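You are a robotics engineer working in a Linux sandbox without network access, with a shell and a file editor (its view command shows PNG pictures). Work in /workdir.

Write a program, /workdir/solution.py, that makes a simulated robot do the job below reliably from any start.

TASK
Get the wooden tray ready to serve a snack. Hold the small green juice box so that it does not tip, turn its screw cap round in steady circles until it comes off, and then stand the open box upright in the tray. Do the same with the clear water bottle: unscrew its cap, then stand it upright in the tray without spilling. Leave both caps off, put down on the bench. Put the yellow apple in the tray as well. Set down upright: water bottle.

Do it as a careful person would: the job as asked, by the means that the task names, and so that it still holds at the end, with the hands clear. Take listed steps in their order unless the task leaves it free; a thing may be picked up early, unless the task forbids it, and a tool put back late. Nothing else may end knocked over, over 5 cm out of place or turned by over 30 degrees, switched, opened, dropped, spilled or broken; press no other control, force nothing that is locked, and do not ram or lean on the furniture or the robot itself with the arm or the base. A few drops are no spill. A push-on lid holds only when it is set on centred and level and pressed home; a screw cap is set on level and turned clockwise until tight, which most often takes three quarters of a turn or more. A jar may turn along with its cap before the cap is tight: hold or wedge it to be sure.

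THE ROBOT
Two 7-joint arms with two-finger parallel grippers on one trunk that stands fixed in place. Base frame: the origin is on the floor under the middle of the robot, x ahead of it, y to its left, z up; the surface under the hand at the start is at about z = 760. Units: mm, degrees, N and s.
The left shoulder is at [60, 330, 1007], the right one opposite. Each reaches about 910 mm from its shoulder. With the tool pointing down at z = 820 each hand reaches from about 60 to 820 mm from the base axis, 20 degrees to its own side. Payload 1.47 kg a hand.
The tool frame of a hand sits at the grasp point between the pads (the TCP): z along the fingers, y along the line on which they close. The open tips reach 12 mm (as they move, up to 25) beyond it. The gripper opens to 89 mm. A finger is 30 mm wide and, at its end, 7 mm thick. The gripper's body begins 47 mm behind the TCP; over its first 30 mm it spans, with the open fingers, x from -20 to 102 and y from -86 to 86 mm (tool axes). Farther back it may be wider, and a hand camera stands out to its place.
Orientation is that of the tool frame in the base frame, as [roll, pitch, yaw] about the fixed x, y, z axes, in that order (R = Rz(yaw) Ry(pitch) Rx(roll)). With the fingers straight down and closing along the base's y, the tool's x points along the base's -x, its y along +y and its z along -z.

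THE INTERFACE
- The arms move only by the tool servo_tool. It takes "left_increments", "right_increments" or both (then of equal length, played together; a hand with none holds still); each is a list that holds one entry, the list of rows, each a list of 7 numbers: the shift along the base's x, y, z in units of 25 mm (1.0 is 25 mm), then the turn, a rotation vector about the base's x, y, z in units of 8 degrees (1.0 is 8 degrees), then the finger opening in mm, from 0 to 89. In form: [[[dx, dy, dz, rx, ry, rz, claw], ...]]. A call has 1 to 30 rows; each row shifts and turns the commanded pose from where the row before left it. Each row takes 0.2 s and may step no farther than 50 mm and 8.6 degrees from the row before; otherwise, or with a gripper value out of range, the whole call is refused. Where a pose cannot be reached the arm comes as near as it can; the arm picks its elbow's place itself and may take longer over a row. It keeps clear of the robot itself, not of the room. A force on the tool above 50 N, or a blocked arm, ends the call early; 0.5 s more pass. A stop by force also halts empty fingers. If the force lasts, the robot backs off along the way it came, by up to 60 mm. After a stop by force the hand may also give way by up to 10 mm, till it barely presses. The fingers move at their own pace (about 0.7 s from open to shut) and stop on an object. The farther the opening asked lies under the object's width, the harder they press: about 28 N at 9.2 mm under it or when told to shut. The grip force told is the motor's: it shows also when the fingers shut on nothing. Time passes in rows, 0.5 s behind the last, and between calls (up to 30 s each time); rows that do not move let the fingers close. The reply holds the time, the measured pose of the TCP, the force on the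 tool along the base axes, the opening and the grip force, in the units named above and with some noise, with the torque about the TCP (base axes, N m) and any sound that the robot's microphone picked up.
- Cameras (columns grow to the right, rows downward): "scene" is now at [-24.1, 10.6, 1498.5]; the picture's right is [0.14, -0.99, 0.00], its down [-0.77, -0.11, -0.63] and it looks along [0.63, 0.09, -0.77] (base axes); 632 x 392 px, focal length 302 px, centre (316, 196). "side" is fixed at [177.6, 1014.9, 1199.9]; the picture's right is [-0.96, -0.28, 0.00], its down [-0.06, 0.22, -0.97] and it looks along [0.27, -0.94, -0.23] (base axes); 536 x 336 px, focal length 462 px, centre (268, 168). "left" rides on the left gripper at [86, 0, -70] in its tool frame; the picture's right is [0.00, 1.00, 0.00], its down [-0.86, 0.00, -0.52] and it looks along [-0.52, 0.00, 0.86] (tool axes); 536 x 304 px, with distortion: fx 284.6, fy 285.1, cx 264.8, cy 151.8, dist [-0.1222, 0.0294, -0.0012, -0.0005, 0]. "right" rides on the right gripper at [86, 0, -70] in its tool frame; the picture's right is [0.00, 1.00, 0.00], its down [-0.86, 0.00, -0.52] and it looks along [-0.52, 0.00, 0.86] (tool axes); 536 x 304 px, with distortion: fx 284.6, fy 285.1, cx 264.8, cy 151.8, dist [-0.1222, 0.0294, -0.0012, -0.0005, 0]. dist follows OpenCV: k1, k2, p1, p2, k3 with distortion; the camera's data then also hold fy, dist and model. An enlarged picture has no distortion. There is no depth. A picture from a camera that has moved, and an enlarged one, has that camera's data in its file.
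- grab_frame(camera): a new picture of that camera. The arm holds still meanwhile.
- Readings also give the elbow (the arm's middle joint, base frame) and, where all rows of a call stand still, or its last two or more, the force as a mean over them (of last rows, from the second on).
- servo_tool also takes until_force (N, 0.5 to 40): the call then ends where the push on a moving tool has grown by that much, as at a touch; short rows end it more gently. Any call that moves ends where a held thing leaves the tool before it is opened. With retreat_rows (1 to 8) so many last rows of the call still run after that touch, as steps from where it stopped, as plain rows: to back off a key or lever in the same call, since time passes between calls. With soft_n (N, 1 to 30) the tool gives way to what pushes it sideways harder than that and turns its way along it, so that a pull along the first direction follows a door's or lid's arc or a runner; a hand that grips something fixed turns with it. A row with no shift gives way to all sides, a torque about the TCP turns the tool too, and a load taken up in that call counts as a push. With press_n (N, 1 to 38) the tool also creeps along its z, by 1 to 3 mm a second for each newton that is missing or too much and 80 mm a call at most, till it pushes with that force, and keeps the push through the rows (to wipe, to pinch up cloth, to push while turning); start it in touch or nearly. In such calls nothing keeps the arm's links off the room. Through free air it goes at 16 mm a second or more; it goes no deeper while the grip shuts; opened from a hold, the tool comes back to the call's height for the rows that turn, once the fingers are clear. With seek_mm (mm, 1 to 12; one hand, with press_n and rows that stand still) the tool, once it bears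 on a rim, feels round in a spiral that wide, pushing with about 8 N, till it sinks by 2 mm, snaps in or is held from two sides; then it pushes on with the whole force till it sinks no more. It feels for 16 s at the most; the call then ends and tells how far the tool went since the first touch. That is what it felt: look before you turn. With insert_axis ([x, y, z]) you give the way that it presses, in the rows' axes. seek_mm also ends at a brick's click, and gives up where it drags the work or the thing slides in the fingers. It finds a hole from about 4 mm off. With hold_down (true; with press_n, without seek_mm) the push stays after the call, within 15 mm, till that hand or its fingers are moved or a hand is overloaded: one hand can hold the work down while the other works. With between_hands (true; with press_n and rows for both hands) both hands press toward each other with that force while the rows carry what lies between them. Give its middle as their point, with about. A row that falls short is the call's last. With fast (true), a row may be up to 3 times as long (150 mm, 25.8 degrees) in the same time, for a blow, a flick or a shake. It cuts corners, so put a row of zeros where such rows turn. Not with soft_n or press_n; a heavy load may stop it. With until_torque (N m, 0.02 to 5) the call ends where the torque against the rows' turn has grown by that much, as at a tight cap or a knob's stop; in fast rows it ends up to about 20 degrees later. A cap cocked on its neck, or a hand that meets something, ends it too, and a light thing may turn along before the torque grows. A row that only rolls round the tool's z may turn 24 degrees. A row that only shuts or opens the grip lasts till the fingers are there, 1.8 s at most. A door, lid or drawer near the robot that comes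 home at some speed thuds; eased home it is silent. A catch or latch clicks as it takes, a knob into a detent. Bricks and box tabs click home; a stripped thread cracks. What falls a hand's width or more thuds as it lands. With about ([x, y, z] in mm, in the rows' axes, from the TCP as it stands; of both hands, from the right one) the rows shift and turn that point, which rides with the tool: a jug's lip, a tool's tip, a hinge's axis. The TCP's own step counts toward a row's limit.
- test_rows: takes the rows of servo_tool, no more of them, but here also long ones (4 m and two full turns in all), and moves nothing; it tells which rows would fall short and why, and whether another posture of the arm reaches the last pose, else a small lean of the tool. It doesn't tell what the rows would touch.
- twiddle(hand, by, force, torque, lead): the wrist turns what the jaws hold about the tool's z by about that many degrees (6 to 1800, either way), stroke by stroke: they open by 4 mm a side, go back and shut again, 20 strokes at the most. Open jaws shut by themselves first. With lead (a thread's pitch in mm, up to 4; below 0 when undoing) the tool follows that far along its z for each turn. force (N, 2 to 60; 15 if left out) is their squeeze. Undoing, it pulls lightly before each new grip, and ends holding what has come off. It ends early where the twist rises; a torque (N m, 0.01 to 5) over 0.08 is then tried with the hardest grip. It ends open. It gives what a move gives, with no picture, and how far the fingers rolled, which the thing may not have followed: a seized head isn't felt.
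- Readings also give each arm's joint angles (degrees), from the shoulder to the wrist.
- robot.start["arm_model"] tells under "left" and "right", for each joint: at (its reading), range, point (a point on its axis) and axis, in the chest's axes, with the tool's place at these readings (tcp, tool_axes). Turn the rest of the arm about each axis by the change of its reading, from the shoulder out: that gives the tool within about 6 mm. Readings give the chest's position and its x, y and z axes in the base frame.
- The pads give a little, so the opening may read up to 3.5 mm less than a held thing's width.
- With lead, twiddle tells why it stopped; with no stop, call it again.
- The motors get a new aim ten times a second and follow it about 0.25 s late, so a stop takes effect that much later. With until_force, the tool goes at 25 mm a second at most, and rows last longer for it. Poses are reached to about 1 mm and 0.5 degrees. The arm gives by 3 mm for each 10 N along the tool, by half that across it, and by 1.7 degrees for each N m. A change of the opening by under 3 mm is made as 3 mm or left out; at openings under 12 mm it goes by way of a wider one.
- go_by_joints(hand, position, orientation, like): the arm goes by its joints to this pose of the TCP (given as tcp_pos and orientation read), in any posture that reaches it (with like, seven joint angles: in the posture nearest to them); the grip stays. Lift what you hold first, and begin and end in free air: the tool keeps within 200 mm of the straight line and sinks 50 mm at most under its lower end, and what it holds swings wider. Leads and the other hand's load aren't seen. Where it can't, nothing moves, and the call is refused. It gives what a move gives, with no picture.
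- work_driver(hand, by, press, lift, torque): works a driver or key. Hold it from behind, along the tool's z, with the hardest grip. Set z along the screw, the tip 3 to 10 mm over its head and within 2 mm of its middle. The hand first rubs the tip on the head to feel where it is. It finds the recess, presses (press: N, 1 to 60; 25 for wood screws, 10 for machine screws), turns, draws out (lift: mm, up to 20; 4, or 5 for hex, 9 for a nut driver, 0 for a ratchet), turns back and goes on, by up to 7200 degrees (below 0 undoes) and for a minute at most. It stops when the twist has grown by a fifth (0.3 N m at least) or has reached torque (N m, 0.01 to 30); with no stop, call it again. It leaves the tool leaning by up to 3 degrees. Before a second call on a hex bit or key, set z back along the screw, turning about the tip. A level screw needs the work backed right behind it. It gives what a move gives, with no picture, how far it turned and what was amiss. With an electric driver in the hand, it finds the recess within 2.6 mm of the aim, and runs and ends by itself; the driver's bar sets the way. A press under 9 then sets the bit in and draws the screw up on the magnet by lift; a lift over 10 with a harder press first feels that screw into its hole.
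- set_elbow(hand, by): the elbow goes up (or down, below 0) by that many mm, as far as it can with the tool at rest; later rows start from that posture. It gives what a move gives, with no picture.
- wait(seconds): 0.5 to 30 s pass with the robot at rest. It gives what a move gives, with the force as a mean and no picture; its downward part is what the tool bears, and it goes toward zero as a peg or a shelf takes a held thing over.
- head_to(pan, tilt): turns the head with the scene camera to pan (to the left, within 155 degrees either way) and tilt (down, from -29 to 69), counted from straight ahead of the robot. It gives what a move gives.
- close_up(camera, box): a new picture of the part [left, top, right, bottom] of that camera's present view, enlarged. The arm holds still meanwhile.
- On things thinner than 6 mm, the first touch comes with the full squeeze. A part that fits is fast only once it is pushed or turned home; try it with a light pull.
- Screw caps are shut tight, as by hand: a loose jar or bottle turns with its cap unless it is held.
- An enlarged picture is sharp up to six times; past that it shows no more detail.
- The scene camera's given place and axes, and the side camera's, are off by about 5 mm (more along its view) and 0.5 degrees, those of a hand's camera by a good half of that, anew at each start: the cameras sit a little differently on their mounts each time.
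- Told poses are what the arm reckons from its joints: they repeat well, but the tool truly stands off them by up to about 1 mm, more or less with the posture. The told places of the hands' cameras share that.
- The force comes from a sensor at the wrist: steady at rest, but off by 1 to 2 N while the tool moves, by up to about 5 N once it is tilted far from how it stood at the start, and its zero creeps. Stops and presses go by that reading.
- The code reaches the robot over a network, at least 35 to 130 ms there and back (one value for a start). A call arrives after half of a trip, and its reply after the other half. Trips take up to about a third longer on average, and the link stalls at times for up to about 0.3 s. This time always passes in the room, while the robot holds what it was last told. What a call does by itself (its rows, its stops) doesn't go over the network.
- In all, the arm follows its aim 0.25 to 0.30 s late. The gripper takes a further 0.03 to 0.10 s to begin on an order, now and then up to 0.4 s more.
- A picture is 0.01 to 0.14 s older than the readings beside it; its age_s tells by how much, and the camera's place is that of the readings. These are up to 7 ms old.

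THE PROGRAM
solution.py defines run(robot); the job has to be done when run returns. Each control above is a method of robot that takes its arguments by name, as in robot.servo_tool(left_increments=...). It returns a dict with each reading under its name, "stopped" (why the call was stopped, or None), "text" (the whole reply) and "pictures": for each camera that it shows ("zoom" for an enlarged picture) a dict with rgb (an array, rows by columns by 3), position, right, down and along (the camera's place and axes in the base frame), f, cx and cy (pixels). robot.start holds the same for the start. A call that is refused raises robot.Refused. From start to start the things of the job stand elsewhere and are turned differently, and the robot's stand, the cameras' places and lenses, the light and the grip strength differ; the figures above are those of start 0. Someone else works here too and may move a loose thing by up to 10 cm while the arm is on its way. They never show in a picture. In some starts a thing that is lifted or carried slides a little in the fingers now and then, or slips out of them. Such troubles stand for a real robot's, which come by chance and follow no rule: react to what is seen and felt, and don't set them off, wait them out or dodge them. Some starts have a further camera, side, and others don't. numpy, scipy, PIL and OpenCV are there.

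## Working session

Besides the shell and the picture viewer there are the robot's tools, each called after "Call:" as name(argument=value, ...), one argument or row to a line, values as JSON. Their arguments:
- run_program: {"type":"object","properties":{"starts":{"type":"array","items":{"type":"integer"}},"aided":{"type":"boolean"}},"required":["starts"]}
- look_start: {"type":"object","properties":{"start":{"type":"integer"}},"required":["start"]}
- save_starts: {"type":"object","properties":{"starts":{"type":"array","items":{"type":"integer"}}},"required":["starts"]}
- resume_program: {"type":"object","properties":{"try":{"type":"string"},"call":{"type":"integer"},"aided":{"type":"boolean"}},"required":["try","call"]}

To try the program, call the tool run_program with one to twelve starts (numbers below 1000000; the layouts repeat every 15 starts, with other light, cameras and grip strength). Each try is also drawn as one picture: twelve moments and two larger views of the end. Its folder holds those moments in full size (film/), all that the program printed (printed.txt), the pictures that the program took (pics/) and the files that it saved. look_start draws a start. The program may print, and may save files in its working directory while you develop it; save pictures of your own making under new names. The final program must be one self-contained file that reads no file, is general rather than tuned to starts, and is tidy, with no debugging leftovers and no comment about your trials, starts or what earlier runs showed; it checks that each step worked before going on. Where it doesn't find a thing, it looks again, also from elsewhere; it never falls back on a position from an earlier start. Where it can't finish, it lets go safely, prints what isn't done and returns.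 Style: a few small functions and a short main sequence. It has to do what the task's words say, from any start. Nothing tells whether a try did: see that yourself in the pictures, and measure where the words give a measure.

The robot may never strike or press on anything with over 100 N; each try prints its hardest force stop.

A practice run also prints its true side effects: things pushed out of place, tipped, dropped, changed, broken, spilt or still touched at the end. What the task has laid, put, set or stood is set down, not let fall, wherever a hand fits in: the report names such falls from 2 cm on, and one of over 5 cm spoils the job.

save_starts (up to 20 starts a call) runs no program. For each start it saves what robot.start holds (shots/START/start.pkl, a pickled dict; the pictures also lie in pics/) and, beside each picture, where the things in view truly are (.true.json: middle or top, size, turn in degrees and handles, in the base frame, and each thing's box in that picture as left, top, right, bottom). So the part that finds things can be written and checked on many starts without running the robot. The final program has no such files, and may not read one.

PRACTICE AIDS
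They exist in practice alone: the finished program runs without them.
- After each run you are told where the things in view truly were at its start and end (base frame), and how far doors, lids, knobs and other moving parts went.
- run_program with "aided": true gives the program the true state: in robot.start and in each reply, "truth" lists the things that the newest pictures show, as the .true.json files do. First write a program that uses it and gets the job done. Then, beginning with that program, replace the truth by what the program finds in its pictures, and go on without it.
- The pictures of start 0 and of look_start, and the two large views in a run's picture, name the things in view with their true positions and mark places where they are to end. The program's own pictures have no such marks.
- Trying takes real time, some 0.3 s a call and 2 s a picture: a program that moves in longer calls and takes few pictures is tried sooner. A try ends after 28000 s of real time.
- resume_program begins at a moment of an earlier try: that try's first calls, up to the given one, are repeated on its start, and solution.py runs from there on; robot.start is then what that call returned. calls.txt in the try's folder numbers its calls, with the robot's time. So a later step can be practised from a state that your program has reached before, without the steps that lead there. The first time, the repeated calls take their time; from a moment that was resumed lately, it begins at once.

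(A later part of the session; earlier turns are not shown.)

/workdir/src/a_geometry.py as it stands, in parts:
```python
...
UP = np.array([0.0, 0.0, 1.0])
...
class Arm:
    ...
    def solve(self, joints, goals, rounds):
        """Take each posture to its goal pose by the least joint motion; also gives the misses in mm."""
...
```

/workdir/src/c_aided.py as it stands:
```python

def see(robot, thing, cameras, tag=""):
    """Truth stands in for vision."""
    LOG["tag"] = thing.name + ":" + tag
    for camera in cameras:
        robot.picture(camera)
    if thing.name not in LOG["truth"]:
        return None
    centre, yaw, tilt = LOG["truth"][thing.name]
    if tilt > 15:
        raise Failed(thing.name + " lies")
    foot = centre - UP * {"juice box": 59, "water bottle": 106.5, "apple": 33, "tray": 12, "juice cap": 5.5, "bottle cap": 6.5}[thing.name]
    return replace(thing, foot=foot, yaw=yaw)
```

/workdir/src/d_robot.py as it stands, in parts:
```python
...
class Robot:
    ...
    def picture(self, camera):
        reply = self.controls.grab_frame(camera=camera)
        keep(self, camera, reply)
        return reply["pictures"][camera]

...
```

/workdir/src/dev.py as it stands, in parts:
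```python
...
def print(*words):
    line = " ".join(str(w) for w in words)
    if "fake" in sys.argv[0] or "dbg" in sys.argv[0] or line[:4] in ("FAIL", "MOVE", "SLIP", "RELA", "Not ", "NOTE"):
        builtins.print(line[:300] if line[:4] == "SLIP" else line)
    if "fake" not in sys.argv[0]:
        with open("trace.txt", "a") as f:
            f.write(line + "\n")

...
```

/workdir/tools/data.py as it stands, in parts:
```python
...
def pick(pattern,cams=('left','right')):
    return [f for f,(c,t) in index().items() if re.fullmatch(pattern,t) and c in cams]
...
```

View /workdir/view/s.png

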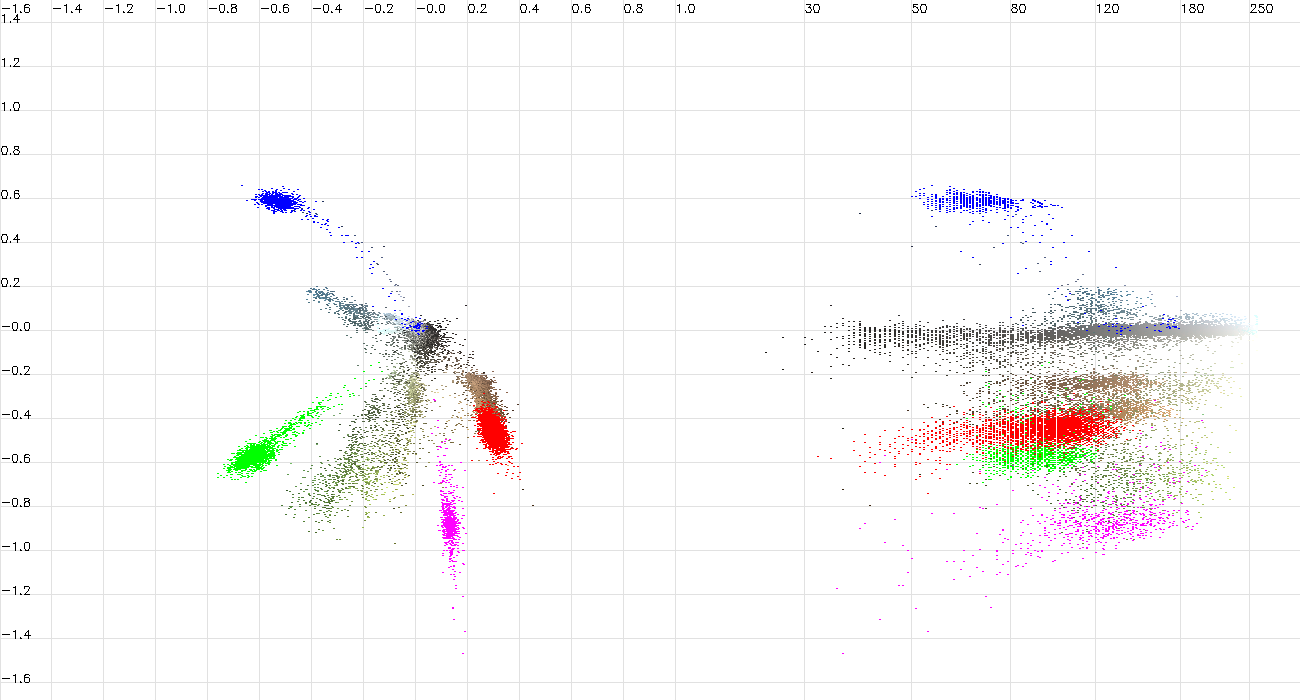

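```bash
cd /workdir && mkdir -p dev && cat > dev/vision.py <<'E'
import numpy as np, cv2
from scipy.optimize import least_squares
BENCH=760.; UP=np.array([0,0,1.])
FAN = np.array([[np.cos(a), np.sin(a)] for a in np.radians(np.arange(0, 360, 10))])

def rings(*profile):
    return np.array([[*(radius * way), height] for radius, height in profile for way in FAN])

def slab(*profile):
    return np.array([[a * x, b * y, height] for x, y, height in profile for a in (-1, 1) for b in (-1, 1)])

class View:
    def __init__(self, picture):
        self.position = np.array(picture["position"])
        self.axes = np.array([picture["right"], picture["down"], picture["along"]])
        self.lens = np.array([[picture["f"], 0, picture["cx"]], [0, picture.get("fy", picture["f"]), picture["cy"]], [0, 0, 1]])
        rgb = cv2.undistort(picture["rgb"], self.lens, np.array(picture.get("dist", np.zeros(5))))
        self.rgb = cv2.GaussianBlur(rgb.astype(np.float32), (0, 0), 0.6) + 4
        green = self.rgb[..., 1]
        red, blue = np.log(self.rgb[..., 0] / green), np.log(self.rgb[..., 2] / green)
        for spread in (0.16, 0.07):
            grey = (np.hypot(red, blue) < spread) & (green > 60) & (green < 245)
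            if grey.any():
                red, blue = red - np.median(red[grey]), blue - np.median(blue[grey])
        self.red,self.blue=red,blue
        self.masks = {"green": (blue < -0.2) & (red < 0.75 * blue), "blue": (blue > 0.27) & (red < -0.1),
                      "yellow": (blue < -0.45) & (red > 0) & (red < -0.33 * blue),
                      "wood": (blue < -0.36) & (red > -0.4 * blue),
                      "dark": (green < 75) & (np.hypot(red, blue) < 0.15)}

    def pixels(self, points):
        seen = (points - self.position) @ (self.lens @ self.axes).T
        return seen[..., :2] / np.maximum(seen[..., 2:], 1)

    def point(self, pixel, height):
        ray = np.linalg.solve(self.lens @ self.axes, [*pixel, 1])
        return self.position + ray * (height - self.position[2]) / min(ray[2], -1e-3)

    def blobs(self, colour):
        mask = cv2.morphologyEx(self.masks[colour].astype(np.uint8), cv2.MORPH_CLOSE, np.ones((5, 5)))
        hidden = cv2.morphologyEx(self.masks["dark"].astype(np.uint8), cv2.MORPH_OPEN, np.ones((7, 7)))
        hidden = cv2.dilate(hidden, np.ones((7, 7)), borderValue=1)
        for contour in cv2.findContours(mask, cv2.RETR_EXTERNAL, cv2.CHAIN_APPROX_NONE)[0]:
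            if len(contour) > 20:
                ends = contour[np.argmax(contour[:, 0] @ FAN.T, 0), 0]
                yield ends, hidden[ends[:, 1], ends[:, 0]] == 0

def spin(points, yaw):
    c, s = np.cos(np.radians(yaw)), np.sin(np.radians(yaw))
    return points @ np.array([[c, s, 0], [-s, c, 0], [0, 0, 1]])

def fit(view, ends, free, shape, floor, yaws):
    extent = (ends * FAN).sum(1) + 0.8
    def misfit(place):
        over = (view.pixels(spin(shape, place[2]) + [place[0], place[1], floor]) @ FAN.T).max(0) - extent
        return np.where(free, over, np.minimum(over, 0))
    start = view.point(ends.mean(0), floor + shape[:, 2].mean())
    best = min((least_squares(misfit, [*start[:2], yaw], loss="soft_l1", max_nfev=30) for yaw in yaws), key=lambda r: r.cost)
    size = (extent + np.roll(extent, 18)).mean()
    return best.x, np.abs(best.fun[free]).mean(), size, best.fun
E
cat > dev/ev.py <<'E'
import sys; sys.path[:0]=['tools','dev']; from data import *; from vision import *
np.set_printoptions(precision=1,suppress=True,linewidth=200)
BODY=slab((24,19,0),(24,19,104))
SH={'box':('green',np.r_[BODY,rings((13.5,121))],(0,45,90,135),59),'obox':('green',BODY,(0,45,90,135),59),
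 'bottle':('blue',rings((16,199),(16,216)),(0,),106.5),'obottle':('blue',rings((16,199),(16,203)),(0,),106.5),
 'apple':('yellow',rings((20,3),(32,17),(37.5,36),(34,52),(20,64)),(0,),33),'gcap':('green',rings((13.5,0),(13.5,11)),(0,),5.5),'bcap':('blue',rings((16,0),(16,13)),(0,),6.5)}
NAME={'box':'juice box','obox':'juice box','bottle':'water bottle','obottle':'water bottle','apple':'apple','gcap':'juice cap','bcap':'bottle cap'}
def kind(d):
    n=d['tag'].split(':')[0]; T=d['truth']
    def on(c,b,dz): return c in T and np.linalg.norm(T[c][0]-T[b][0]-[0,0,dz])<8
    if n=='juice box': return 'box' if on('juice cap',n,57) else 'obox'
    if n=='water bottle': return 'bottle' if on('bottle cap',n,103) else 'obottle'
    return {'apple':'apple','juice cap':'gcap','bottle cap':'bcap'}[n]
if __name__=='__main__':
    import collections
    R=collections.defaultdict(list)
    for f in pick(sys.argv[1]):
        d=get(f); k=kind(d); col,shape,yaws,h=SH[k]; c,yaw,tilt=d['truth'][NAME[k]]
        if tilt>2: continue
        v=View(d['picture']); floor=772 if c[2]-h>766 else 760
        res=[fit(v,e,fr,shape,floor,yaws)+(fr.sum(),) for e,fr in v.blobs(col) if fr.sum()>8]
        res.sort(key=lambda r:np.hypot(*(r[0][:2]-c[:2])))
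        key=(k,d['tag'].split(':')[1])
        if not res or np.hypot(*(res[0][0][:2]-c[:2]))>25: R[key].append([np.nan]*7+[lab(f)]); continue
        r=res[0]; other=min([x[1]/(x[2]+15) for x in res[1:]]+[9])
        R[key].append([np.hypot(*(r[0][:2]-c[:2])),abs((r[0][2]-yaw+90)%180-90) if len(yaws)>1 else 0,r[1],r[1]/(r[2]+15)*100,r[2],r[4],other*100,lab(f)])
    for key,rows in sorted(R.items()):
        a=np.array([r[:7] for r in rows],float); miss=[r[7] for r in rows if np.isnan(r[0])]; w=np.nanargmax(a[:,3]) if len(miss)<len(rows) else 0; a=a[~np.isnan(a[:,0])]
        if len(a): print(key,len(rows),'err',np.percentile(a[:,0],[50,90,100]),'yaw',np.percentile(a[:,1],[50,100]),'rel%',np.percentile(a[:,3],[50,90,100]),rows[w][7],'size %.0f'%np.median(a[:,4]),'free',np.percentile(a[:,5],[0,50]),'false %.1f'%a[:,6].min(),'miss',len(miss),miss[:3])
        else: print(key,'all missed',len(rows))
E
export OMP_NUM_THREADS=1 OPENBLAS_NUM_THREADS=1; time python3 dev/ev.py '(juice box|water bottle|apple):(above|entry|over|near|released|risen)|.*:capdown'
```

```text
('apple', 'above') 13 err [3.9 4.8 6.6] yaw [0. 0.] rel% [0.8 1.  1.4] 8/25/083 size 55 free [36. 36.] false 900.0 miss 0 []
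('apple', 'entry') 13 err [3.2 5.  5.7] yaw [0. 0.] rel% [0.6 1.1 1.2] 8/25/085 size 59 free [36. 36.] false 26.6 miss 0 []
('apple', 'near') 13 err [2.2 4.2 4.3] yaw [0. 0.] rel% [0.9 1.5 3.7] 8/25/087 size 136 free [36. 36.] false 900.0 miss 0 []
('apple', 'over') 13 err [2.6 4.3 4.7] yaw [0. 0.] rel% [0.7 0.9 2. ] 8/25/086 size 86 free [36. 36.] false 900.0 miss 0 []
('apple', 'released') 13 err [2.6 3.9 5.7] yaw [0. 0.] rel% [1.4 2.9 4.1] 8/25/095 size 153 free [36. 36.] false 23.2 miss 0 []
('apple', 'risen') 13 err [2.5 4.4 6.4] yaw [0. 0.] rel% [1.9 2.3 2.4] 5/4/112 size 64 free [36. 36.] false 9.7 miss 0 []
('bcap', 'capdown') 14 err [3.5 6.3 9.5] yaw [0. 0.] rel% [ 1.8  5.7 32.7] 7/18/066 size 47 free [19. 36.] false 4.4 miss 4 ['7/15/066', '7/16/066', '7/21/052']
('bottle', 'above') 20 err [2.6 3.5 5.4] yaw [0. 0.] rel% [1.3 1.9 2.3] 7/21/037 size 43 free [36. 36.] false 900.0 miss 0 []
('bottle', 'entry') 20 err [2.7 4.3 5.5] yaw [0. 0.] rel% [1.4 2.5 3.3] 8/25/052 size 48 free [33. 36.] false 2.0 miss 0 []
('bottle', 'near') 20 err [2.5 2.5 2.5] yaw [0. 0.] rel% [1.4 1.4 1.4] 7/17/054 size 48 free [36. 36.] false 900.0 miss 19 ['5/4/066', '7/15/054', '7/15/072']
('bottle', 'over') 20 err [2.6 5.4 5.7] yaw [0. 0.] rel% [1.6 2.5 4.8] 8/25/053 size 62 free [22. 36.] false 1.2 miss 0 []
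('bottle', 'released') 4 err [5.2 5.2 5.2] yaw [0. 0.] rel% [3.1 3.1 3.1] 7/22/081 size 64 free [18. 18.] false 558.5 miss 3 ['7/16/081', '7/18/081', '7/21/067']
('bottle', 'risen') 4 err [2.2 5.1 5.9] yaw [0. 0.] rel% [0.8 1.3 1.4] 7/16/082 size 55 free [36. 36.] false 22.5 miss 0 []
('box', 'above') 52 err [2.2 4.3 6.1] yaw [ 2.2 10.6] rel% [4.  4.7 5.6] 8/25/005 size 44 free [28. 36.] false 900.0 miss 0 []
('box', 'entry') 37 err [ 3.3  7.1 16.5] yaw [ 0.6 76.3] rel% [ 4.7 11.  14.7] 7/22/020 size 46 free [ 9. 26.] false 34.9 miss 0 []
('box', 'near') 37 err [ 7.4 18.2 20.8] yaw [ 3.3 72.1] rel% [ 6.4 21.  33.9] 8/17/009 size 98 free [18. 36.] false 24.3 miss 1 ['8/27/008']
('box', 'over') 37 err [ 3.3 12.  12.7] yaw [ 0.4 86.7] rel% [ 4.3 17.  50.2] 7/16/021 size 60 free [18. 36.] false 12.4 miss 13 ['5/14/007', '5/4/024', '7/17/021']
('box', 'released') 19 err [ 2.  14.  15.9] yaw [1.2 9.5] rel% [ 8.5 33.8 98.7] 7/17/049 size 99 free [36. 36.] false 20.3 miss 0 []
('box', 'risen') 19 err [2.2 7.2 8.5] yaw [0.1 9. ] rel% [ 5.1 11.  11.8] 5/5/021 size 49 free [36. 36.] false 900.0 miss 0 []
('gcap', 'capdown') 15 err [ 5.5 16.6 17. ] yaw [0. 0.] rel% [ 1.3  3.3 45. ] 7/16/034 size 40 free [ 9. 36.] false 9.0 miss 4 ['7/15/034', '7/17/034', '7/21/020']
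('obottle', 'above') all missed 7
('obottle', 'entry') 7 err [3.3 4.9 6.5] yaw [0. 0.] rel% [28.  34.9 39.8] 8/24/084 size 21 free [36. 36.] false 6.2 miss 0 []
('obottle', 'near') all missed 7
('obottle', 'over') 7 err [3.8 5.1 6.4] yaw [0. 0.] rel% [10.2 11.2 11.4] 8/24/071 size 40 free [36. 36.] false 29.1 miss 0 []
('obottle', 'released') 9 err [4.7 4.7 4.7] yaw [0. 0.] rel% [10.5 10.5 10.5] 8/24/080 size 44 free [36. 36.] false 54.0 miss 8 ['5/4/089', '8/19/072', '8/23/081']
('obottle', 'risen') 9 err [3.3 5.6 5.6] yaw [0. 0.] rel% [26.2 33.7 43.2] 8/24/081 size 25 free [36. 36.] false 4.7 miss 1 ['8/27/059']
('obox', 'above') 9 err [13.8 15.7 17.5] yaw [71.6 89.5] rel% [24.3 25.4 26. ] 8/25/036 size 28 free [36. 36.] false 21.4 miss 0 []
('obox', 'entry') 9 err [ 7.8 12.4 13.9] yaw [10.1 70.6] rel% [24.2 27.6 32.7] 8/17/038 size 30 free [36. 36.] false 2.3 miss 0 []
('obox', 'near') 9 err [ 3.5 15.8 24.8] yaw [ 8.7 69.7] rel% [23.9 28.7 33.2] 8/17/040 size 66 free [36. 36.] false 21.1 miss 0 []
('obox', 'over') 9 err [ 6.1 11.5 12. ] yaw [10.1 80.1] rel% [25.1 27.7 32.2] 8/17/039 size 39 free [36. 36.] false 21.5 miss 0 []
('obox', 'released') 9 err [ 3.7 14.  14. ] yaw [ 0.3 79.9] rel% [23.6 27.8 27.9] 8/19/049 size 72 free [36. 36.] false 21.0 miss 1 ['8/17/049']
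('obox', 'risen') 9 err [ 7.1 17.  17.3] yaw [79.7 89.8] rel% [27.2 31.3 36. ] 8/17/050 size 30 free [36. 36.] false 24.2 miss 0 []
real	0m14.864s
user	0m14.663s
sys	0m0.733s
```

```bash
cd /workdir; ls; wc -l src/*.py dev/*.py tools/*.py; cat build.sh; ls runs
```

```text
build.sh
dev
pics
runs
shots
solution.py
src
start0
tools
view
  184 src/a_geometry.py
  123 src/b_planning.py
   14 src/c_aided.py
   88 src/d_robot.py
   46 src/dev.py
  360 src/e_job.py
   30 dev/ev.py
   60 dev/vision.py
   36 tools/colstat.py
  125 tools/core.py
   22 tools/data.py
   16 tools/dbg.py
   17 tools/events.py
   47 tools/exp1.py
   98 tools/fake.py
   67 tools/kin.py
    9 tools/mont.py
   23 tools/ortho.py
  137 tools/plan.py
   38 tools/posture.py
    9 tools/summ.py
   29 tools/t1.py
   21 tools/t2.py
   14 tools/t3.py
   21 tools/t4.py
   18 tools/t5.py
   14 tools/t6.py
 1666 total
cd /workdir; cat src/a_geometry.py src/b_planning.py src/dev.py src/c_aided.py src/d_robot.py src/e_job.py > solution.py
002_start10
003_start5
004_start14
005_start14
005_start4
005_start5
006_start5
007_start15
007_start16
007_start17
007_start18
007_start21
007_start22
008_start17
008_start19
008_start20
008_start23
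008_start24
008_start25
008_start26
008_start27
008_start28
008_start29
009_start27
010_start27
```

```bash
cd /workdir; cat src/a_geometry.py src/b_planning.py
```

```text
"""Uncap a juice box and a water bottle, and put them into a tray together with an apple.

Lengths are in mm and angles in degrees, in the robot's base frame; only joints are in radians.
"""
from dataclasses import dataclass, replace
from itertools import product

import cv2
import numpy as np
from scipy.optimize import least_squares, minimize
from scipy.spatial.transform import Rotation

BENCH = 760.0
TRAY_FLOOR = BENCH + 12
TRAY_RIM = BENCH + 66
TRAY_HALF = np.array([200.0, 140.0])
FREE_AIR = BENCH + 295
UP = np.array([0.0, 0.0, 1.0])
RANDOM = np.random.default_rng(1)


class Failed(Exception):
    """A step did not work."""


@dataclass(eq=False)
class Thing:
    name: str
    radius: float
    height: float
    widths: tuple = ()
    cap: "Thing" = None
    foot: np.ndarray = None
    yaw: float = 0.0


# ---------------------------------------------------------------- poses

def direction(heading):
    return np.array([np.cos(np.radians(heading)), np.sin(np.radians(heading)), 0.0])


def bearing(vector):
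    return np.degrees(np.arctan2(vector[1], vector[0]))


def wrapped(angle, period=360):
    return (angle + period / 2) % period - period / 2


def tool_pose(point, heading, pitch):
    """The fingers point along heading, pitch degrees below level, with the camera side up."""
    c, s = np.cos(np.radians(pitch)), np.sin(np.radians(pitch))
    x, z = direction(heading) * s + UP * c, direction(heading) * c - UP * s
    pose = np.eye(4)
    pose[:3] = np.c_[x, np.cross(z, x), z, point]
    return pose


def heading_of(pose):
    return bearing(pose[:3, 1]) + 90


def moved(pose, back=0.0, up=0.0, by=0.0):
    out = pose.copy()
    out[:3, 3] += UP * up - pose[:3, 2] * back + by
    return out


def raised(pose, height):
    return moved(pose, up=max(0.0, height - pose[2, 3]))


def carried(pose, foot, new_foot, turn):
    """The tool's pose once it has taken a thing from foot to new_foot and turned it about the vertical."""
    spin, out = Rotation.from_euler("z", turn, degrees=True).as_matrix(), pose.copy()
    out[:3, :3], out[:3, 3] = spin @ pose[:3, :3], new_foot + spin @ (pose[:3, 3] - foot)
    return out


def difference(start, end):
    """The shift and the rotation vector from one pose to another."""
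    turn = Rotation.from_matrix(end[..., :3, :3] @ np.swapaxes(start[..., :3, :3], -1, -2))
    return end[..., :3, 3] - start[..., :3, 3], turn.as_rotvec(degrees=True)


def along_routes(routes):
    """Go through many routes of poses at once in small steps, giving one pose a route at each step."""
    for leg in range(1, routes.shape[1]):
        start = routes[:, leg - 1]
        shift, turn = difference(start, routes[:, leg])
        count = int(max(np.abs(shift).max() / 25, np.abs(turn).max() / 6)) + 1
        for part in np.arange(1, count + 1) / count:
            poses = start.copy()
            poses[:, :3, :3] = Rotation.from_rotvec(turn * part, degrees=True).as_matrix() @ start[:, :3, :3]
            poses[:, :3, 3] += shift * part
            yield poses


def placed(poses, points):
    """Points of the tool frame in the base frame."""
    return points @ np.swapaxes(poses[..., :3, :3], -1, -2) + poses[..., None, :3, 3]


# ---------------------------------------------------------------- the arms

def gripper_balls(opening):
    """Rows of x, y, z and radius: balls that cover the wrist, the gripper and its camera, in the tool frame."""
    half = opening / 2
    balls = [(0, 0, z, 42) for z in (-270, -235, -200, -165)] + [(60, 0, -105, 12)]
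    for side in (-1, 1):
        balls += [(0, 20 * side, -125, 40), (0, 22 * side, -85, 36), (-45, 10 * side, -92, 16),
                  (-45, 10 * side, -112, 16), (92, 12 * side, -79, 19), (0, (half + 3) * side, 5, 16),
                  (0, (half + 8) * side, -25, 16), (0, (half * 0.7 + 42) * side, -62, 15)]
    return np.array(balls, float)


class Arm:
    """The latest readings of one arm, and a model of it."""

    def __init__(self, start, name):
        model = start["arm_model"][name]
        self.name, self.side = name, 1 if name == "left" else -1
        self.load = None
        self.read(start)
        self.asked = self.opening
        self.model_joints, self.model_pose = np.radians(model["at"]), self.pose
        self.low, self.high = np.radians(model["range"]).T
        point = self.points = np.array(model["point"]) + start["chest position"]
        axis = self.axes = np.array(model["axis"]) / np.linalg.norm(model["axis"], axis=1)[:, None]
        self.skew = np.array([np.cross(np.eye(3), a) for a in axis])
        forearm = axis[4] * np.sign(axis[4] @ (point[4] - point[3]))
        balls = [(1, point[1] + (point[2] - point[1]) * t, 65) for t in (0.45, 0.75, 1)]
        balls += [(2, point[3] + axis[3] * t, 60) for t in (-45, 45)]
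        balls += [(3, point[4] - forearm * t, 55) for t in (330, 280, 230, 180, 130)]
        balls += [(4, point[4] - forearm * 70 - axis[5] * 50, 45), (4, point[4] - axis[5] * 55, 50),
                  (5, point[4] + axis[5] * 15, 48)]
        self.ball_links, self.ball_points, self.ball_radii = (np.array(column) for column in zip(*balls))

    def read(self, reply):
        self.pose = np.eye(4)
        self.pose[:3, :3] = Rotation.from_euler("xyz", reply[self.name + "_orientation"], degrees=True).as_matrix()
        self.pose[:3, 3] = reply[self.name + "_tcp_pos"]
        self.joints = np.radians(reply[self.name + "_joint angles"])
        self.opening, self.squeeze = reply[self.name + "_opening"], reply[self.name + "_gripper_force"]
        self.force = np.array(reply.get(self.name + "_mean force", reply[self.name + "_force"]))

    def links(self, joints):
        """How each link is displaced from where the model has it."""
        angle = (joints - self.model_joints)[..., None, None]
        turn = np.eye(3) + np.sin(angle) * self.skew + (1 - np.cos(angle)) * (self.skew @ self.skew)
        out = np.zeros(joints.shape + (4, 4))
        out[..., :3, :3], out[..., 3, 3] = turn, 1
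        out[..., :3, 3] = self.points - (turn @ self.points[..., None])[..., 0]
        for j in range(1, 7):
            out[..., j, :, :] = out[..., j - 1, :, :] @ out[..., j, :, :]
        return out

    def forward(self, joints):
        return self.links(joints)[..., 6, :, :] @ self.model_pose

    def balls(self, joints, opening):
        """Centres and radii of balls that cover the arm and then the gripper."""
        links, gripper = self.links(joints), gripper_balls(opening)
        arm = placed(links[..., self.ball_links, :, :], self.ball_points[:, None])[..., 0, :]
        hand = placed(links[..., 6, :, :] @ self.model_pose, gripper[:, :3])
        return np.concatenate([arm, hand], -2), np.r_[self.ball_radii, gripper[:, 3]]

    def solve(self, joints, goals, rounds):
        """Take each posture to its goal pose by the least joint motion; also gives the misses in mm."""
        for _ in range(rounds):
            links = self.links(joints)
            tool = links[:, 6] @ self.model_pose
            axes = (links[..., :3, :3] @ self.axes[..., None])[..., 0]
            levers = tool[:, None, :3, 3] - placed(links, self.points[:, None])[..., 0, :]
            rates = np.concatenate([np.cross(axes, levers) / 300, axes], -1)
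            shift, turn = difference(tool, goals)
            error = np.c_[shift / 300, np.radians(turn)]
            damped = np.swapaxes(rates, 1, 2) @ rates + 1e-3 * np.eye(6)
            change = (rates @ np.linalg.solve(damped, error[..., None]))[..., 0]
            change *= np.minimum(1, 0.4 / (np.abs(change).max(1, keepdims=True) + 1e-9))
            joints = np.clip(joints + change, self.low, self.high)
        return joints, np.linalg.norm(error, axis=1) * 300


# ---------------------------------------------------------------- planning

def post_gap(points, foot, radius, height):
    """The distance of points from an upright cylinder."""
    out = np.linalg.norm(points[..., :2] - foot[:2], axis=-1) - radius
    over = points[..., 2] - foot[2] - height
    return np.hypot(np.maximum(out, 0), np.maximum(over, 0)) + np.minimum(np.maximum(out, over), 0)


def tray_depth(points, tray):
    """How far points lie inside the tray's outline."""
    lengthwise = direction(tray.yaw)
    local = (points - tray.foot) @ np.c_[lengthwise, np.cross(UP, lengthwise)]
    return (TRAY_HALF - np.abs(local)).min(-1)


def room_gap(points, things):
    """The distance of points from the things, and from the cluttered sides and far right of the bench."""
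    x, y, z = np.moveaxis(points, -1, 0)
    gaps = [np.max([560 - np.abs(y), z - BENCH - 240, 190 - x], 0), np.maximum(640 - x, y + 170)]
    for thing in things:
        if thing.name == "tray":
            beside = np.maximum(np.abs(tray_depth(points, thing) - 8) - 8, 0)
            gaps.append(np.hypot(beside, np.maximum(z - TRAY_RIM, 0)))
        else:
            gaps.append(post_gap(points, thing.foot, thing.radius, thing.height))
    return np.min(gaps, 0)


@dataclass
class Plan:
    arm: Arm
    route: np.ndarray
    index: int
    first: np.ndarray
    last: np.ndarray
    score: float


class Planner:
    """Finds postures and routes for one arm among the things and beside the other arm."""

    def __init__(self, arm, things, other_balls, opening, load=None):
        self.arm, self.things, self.other_balls, self.opening, self.load = arm, things, other_balls, opening, load

    def room(self, joints):
        """The least room that each posture has; under zero it will not do."""
        arm, (theirs, their_radii) = self.arm, self.other_balls
        centres, radii = arm.balls(joints, self.opening)
        gripper = np.arange(len(radii)) >= len(arm.ball_radii) + 4
        outer = centres[..., 10:, :]
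        things = np.minimum(room_gap(centres, self.things), centres[..., 2] - BENCH + 40 * gripper) - radii
        mast = post_gap(centres, np.array([-50.0, 0, 0]), 50, 1600) - radii
        column = post_gap(outer, arm.points[0], 65, 60) - radii[10:]
        other_column = post_gap(centres, arm.points[0] * [1, -1, 1], 85, 90) - radii
        upper_arm = distances(outer, centres[..., :3, :]) - radii[10:, None] - 60
        other = distances(centres, theirs) - radii[:, None] - their_radii + 45 * np.outer(gripper, gripper)
        limits = np.degrees(np.minimum(joints - arm.low, arm.high - joints))
        return np.min([things.min(-1) - 8, mast.min(-1), column.min(-1), other_column.min(-1),
                       upper_arm.min((-1, -2)), other.min((-1, -2)) - 20, 2 * (limits.min(-1) - 6)], 0)

    def passable(self, routes):
        """The indices of the routes on which the gripper and its load touch nothing."""
        balls = gripper_balls(self.opening)
        if self.load is not None:
            balls = np.r_[balls, self.load]
        gaps = [(room_gap(placed(poses, balls[:, :3]), self.things) - balls[:, 3]).min(1)
                for poses in along_routes(routes)] or [np.full(len(routes), np.inf)]
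        return np.flatnonzero(np.min(gaps, 0) > 8)

    def play(self, routes, index, first, costs, slack=0.0):
        """The plans, best first, that result from starting the indexed routes in the given postures."""
        joints, room = first, self.room(first) + slack
        used, column = np.unique(index, return_inverse=True)
        for poses in along_routes(routes[used]):
            keep = room > 0
            index, column, first, joints, room = index[keep], column[keep], first[keep], joints[keep], room[keep]
            if not keep.any():
                return []
            after, miss = self.arm.solve(joints, poses[column], 3)
            haste = np.degrees(np.abs(after - joints).max(1))
            joints, room = after, np.min([room, self.room(after) + slack, 5 * (15 - haste), 100 * (1 - miss)], 0)
        score = np.minimum(room, 35) - np.array(costs)[index] - np.abs(first - self.arm.joints).sum(1)
        return [Plan(self.arm, routes[index[i]], index[i], first[i], joints[i], score[i])
                for i in np.argsort(-score) if room[i] > 0]

    def from_posture(self, joints, routes, costs):
        routes = np.array(routes)
        index = self.passable(routes)
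        slack = max(0.0, 4 - self.room(joints[None])[0])
        return self.play(routes, index, np.tile(joints, (len(index), 1)), costs, slack) if len(index) else []

    def from_any_posture(self, routes, costs, tries=3000):
        arm, routes = self.arm, np.array(routes)
        index = self.passable(routes)
        if not len(index):
            return []
        each = int(np.clip(tries / len(index), 12, 200))
        index = np.repeat(index, each)
        first = RANDOM.uniform(arm.low, arm.high, (len(index), 7)) * [0.6, 0.6, 0.6, 1, 1, 1, 1]
        first[::each] = arm.joints
        first, miss = arm.solve(first, routes[index, 0], 25)
        good = (miss < 0.5) & (np.abs(first[:, [0, 2]]).max(1) < 2.0)
        return self.play(routes, index[good], first[good], costs) if good.any() else []

    def detour(self, goal):
        """A posture by way of which the joints reach the goal posture through free air, or None."""
        arm, spread = self.arm, np.linspace(0, 0.9, 300)
        via = np.clip((arm.joints + goal) / 2 + spread[:, None] * RANDOM.normal(size=(300, 7)), arm.low, arm.high)
        part = np.linspace(0, 1, 13)[1:, None, None]
        paths = np.concatenate([arm.joints + (via - arm.joints) * part, via + (goal - via) * part])
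        centres, radii = arm.balls(paths, self.opening)
        lowest = (centres[..., 2] - radii)[..., 10:].min((0, -1))
        room, ends = self.room(paths).min(0), min(self.room(np.array([arm.joints, goal])).min(), 40)
        best = np.argmax(np.minimum(room, ends) + np.minimum(lowest - BENCH - 240, 0) / 4 - 20 * spread)
        return via[best] if room[best] > min(ends - 5, 0) else None


def distances(these, those):
    squares = (these ** 2).sum(-1)[..., None] + (those ** 2).sum(-1)[..., None, :]
    return np.sqrt(np.maximum(squares - 2 * these @ np.swapaxes(those, -1, -2), 0))
```

```bash
cd /workdir; cat src/dev.py src/c_aided.py src/d_robot.py
```

```text
# ---------------------------------------------------------------- development only
import pickle, time
np.set_printoptions(precision=1, suppress=True, linewidth=250)
LOG = {"truth": {}, "tag": "", "n": 0}
import builtins, sys
def print(*words):
    line = " ".join(str(w) for w in words)
    if "fake" in sys.argv[0] or "dbg" in sys.argv[0] or line[:4] in ("FAIL", "MOVE", "SLIP", "RELA", "Not ", "NOTE"):
        builtins.print(line[:300] if line[:4] == "SLIP" else line)
    if "fake" not in sys.argv[0]:
        with open("trace.txt", "a") as f:
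            f.write(line + "\n")

def note_truth(reply):
    t = reply.get("truth")
    if t is None:
        return
    t = t["things"] if isinstance(t, dict) else t
    for x in t:
        n = x["name"]
        if n == "lid":
            n = "juice cap" if max(x["size"]) < 30 else "bottle cap"
        if n not in ("juice box", "water bottle", "apple", "tray", "juice cap", "bottle cap"):
            continue
        new = (np.array(x.get("centre", x.get("top"))), x["yaw"], x.get("tilt", 0))
        old = LOG["truth"].get(n)
        if old is not None and (np.linalg.norm(old[0] - new[0]) > 1.5 or abs(old[2] - new[2]) > 1):
            print("        TRUE", n, old[0], "->", *new)
        LOG["truth"][n] = new

def trace(robot, control, arguments, reply):
    hand = arguments.get("hand") or ("left" if "left_increments" in arguments else "right")
    a = robot.arms[hand == "right"]
    extra = [k + ": " + str(v) for k, v in reply.items() if not k.startswith(("left_", "right_", "chest", "pictures", "truth", "text", "stopped", "head")) and "joints allow" not in k and k != "t"]
    print("   ", reply["t"], control, hand, a.pose[:3, 3], "h%.0f" % wrapped(heading_of(a.pose)), "F", a.force, "w", a.opening, a.squeeze, np.degrees(a.joints).round(), reply["stopped"] or "", *extra)
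    note_truth(reply)

def keep(robot, camera, reply):
    note_truth(reply)
    LOG["n"] += 1
    if "truth" in reply:
        pickle.dump(dict(camera=camera, tag=LOG["tag"], picture=reply["pictures"][camera], truth=dict(LOG["truth"]),
                         joints=[a.joints for a in robot.arms], openings=[a.opening for a in robot.arms], model=robot.controls.start["arm_model"],
                         poses=[a.pose for a in robot.arms]), open("look_%03d.pkl" % LOG["n"], "wb"))


def see(robot, thing, cameras, tag=""):
    """Truth stands in for vision."""
    LOG["tag"] = thing.name + ":" + tag
    for camera in cameras:
        robot.picture(camera)
    if thing.name not in LOG["truth"]:
        return None
    centre, yaw, tilt = LOG["truth"][thing.name]
    if tilt > 15:
        raise Failed(thing.name + " lies")
    foot = centre - UP * {"juice box": 59, "water bottle": 106.5, "apple": 33, "tray": 12, "juice cap": 5.5, "bottle cap": 6.5}[thing.name]
    return replace(thing, foot=foot, yaw=yaw)


# ---------------------------------------------------------------- moving

class Robot:
    """The robot's controls, its two arms, and what it knows of the things."""

    def __init__(self, controls):
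        self.controls = controls
        self.arms = [Arm(controls.start, name) for name in ("left", "right")]
        self.things = []

    def other(self, arm):
        return self.arms[arm is self.arms[0]]

    def call(self, control, **arguments):
        try:
            reply = getattr(self.controls, control)(**arguments)
        except self.controls.Refused as refusal:
            raise Failed(f"{control} was refused: {refusal}")
        for arm in self.arms:
            arm.read(reply)
        trace(self, control, arguments, reply)
        return reply

    def picture(self, camera):
        reply = self.controls.grab_frame(camera=camera)
        keep(self, camera, reply)
        return reply["pictures"][camera]

    def planner(self, arm, opening, ignore=None, load=None, other_joints=None):
        other = self.other(arm)
        other_balls = other.balls(other.joints if other_joints is None else other_joints, other.opening)
        return Planner(arm, [thing for thing in self.things if thing is not ignore], other_balls, opening, load)

    def swing(self, plans):
        """Take an empty hand to the start of the best plan that it can get to, and give that plan."""
        for plan in plans[:8]:
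            arm = plan.arm
            via = self.planner(arm, arm.opening).detour(plan.first)
            if via is None:
                continue
            straight = np.allclose(via, (arm.joints + plan.first) / 2)
            for goal in [via, plan.first][straight:]:
                count = int(np.degrees(np.abs(goal - arm.joints).max()) / 70) + 1
                for joints in np.linspace(arm.joints, goal, count + 1)[1:]:
                    pose = arm.forward(joints)
                    angles = Rotation.from_matrix(pose[:3, :3]).as_euler("xyz", degrees=True)
                    stopped = self.call("go_by_joints", hand=arm.name, position=pose[:3, 3].tolist(),
                                        orientation=angles.tolist(), like=np.degrees(joints).tolist())["stopped"]
                    if stopped:
                        raise Failed(f"the {arm.name} arm was stopped: {stopped}")
            return plan
        raise Failed("no arm finds a free way")

    def move(self, arm, poses, speed=120, **options):
        """Go straight from pose to pose at this speed in mm/s; gives the reason if it was stopped."""
        rows, at = [], arm.pose
        for pose in poses:
            shift, turn = difference(at, pose)
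            count = int(max(np.linalg.norm(shift) / (0.2 * speed), np.linalg.norm(turn) / 5)) + 1
            rows += [np.r_[shift / 25 / count, turn / 8 / count, arm.asked].tolist()] * count
            at = pose
        for first in range(0, len(rows), 30):
            reply = self.call("servo_tool", **{arm.name + "_increments": [rows[first:first + 30]]}, **options)
            if reply["stopped"]:
                return reply["stopped"]
        if np.linalg.norm(arm.pose[:3, 3] - at[:3, 3]) > 6:
            print("NOTE short by", arm.pose[:3, 3] - at[:3, 3])
        return None

    def fingers(self, arm, opening):
        arm.asked = float(np.clip(opening, 0, 89))
        self.call("servo_tool", **{arm.name + "_increments": [[[0, 0, 0, 0, 0, 0, arm.asked]] * 3]})

    def rise(self, arm):
        self.move(arm, [raised(arm.pose, FREE_AIR)])

    def hover(self, arm, poses):
        """Put an empty hand into one of these poses in free air, the first if it can."""
        plans = self.planner(arm, 89).from_any_posture([[pose] for pose in poses], 4 * np.arange(len(poses)), 600)
        self.swing(plans)

    def park(self, arm):
        """Hold a hand high at its own side, with its camera on the bench."""
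        pose = tool_pose([340, 460 * arm.side, BENCH + 470], -50 * arm.side, 30)
        if np.linalg.norm(arm.pose[:3, 3] - pose[:3, 3]) > 10:
            self.hover(arm, [pose])
```

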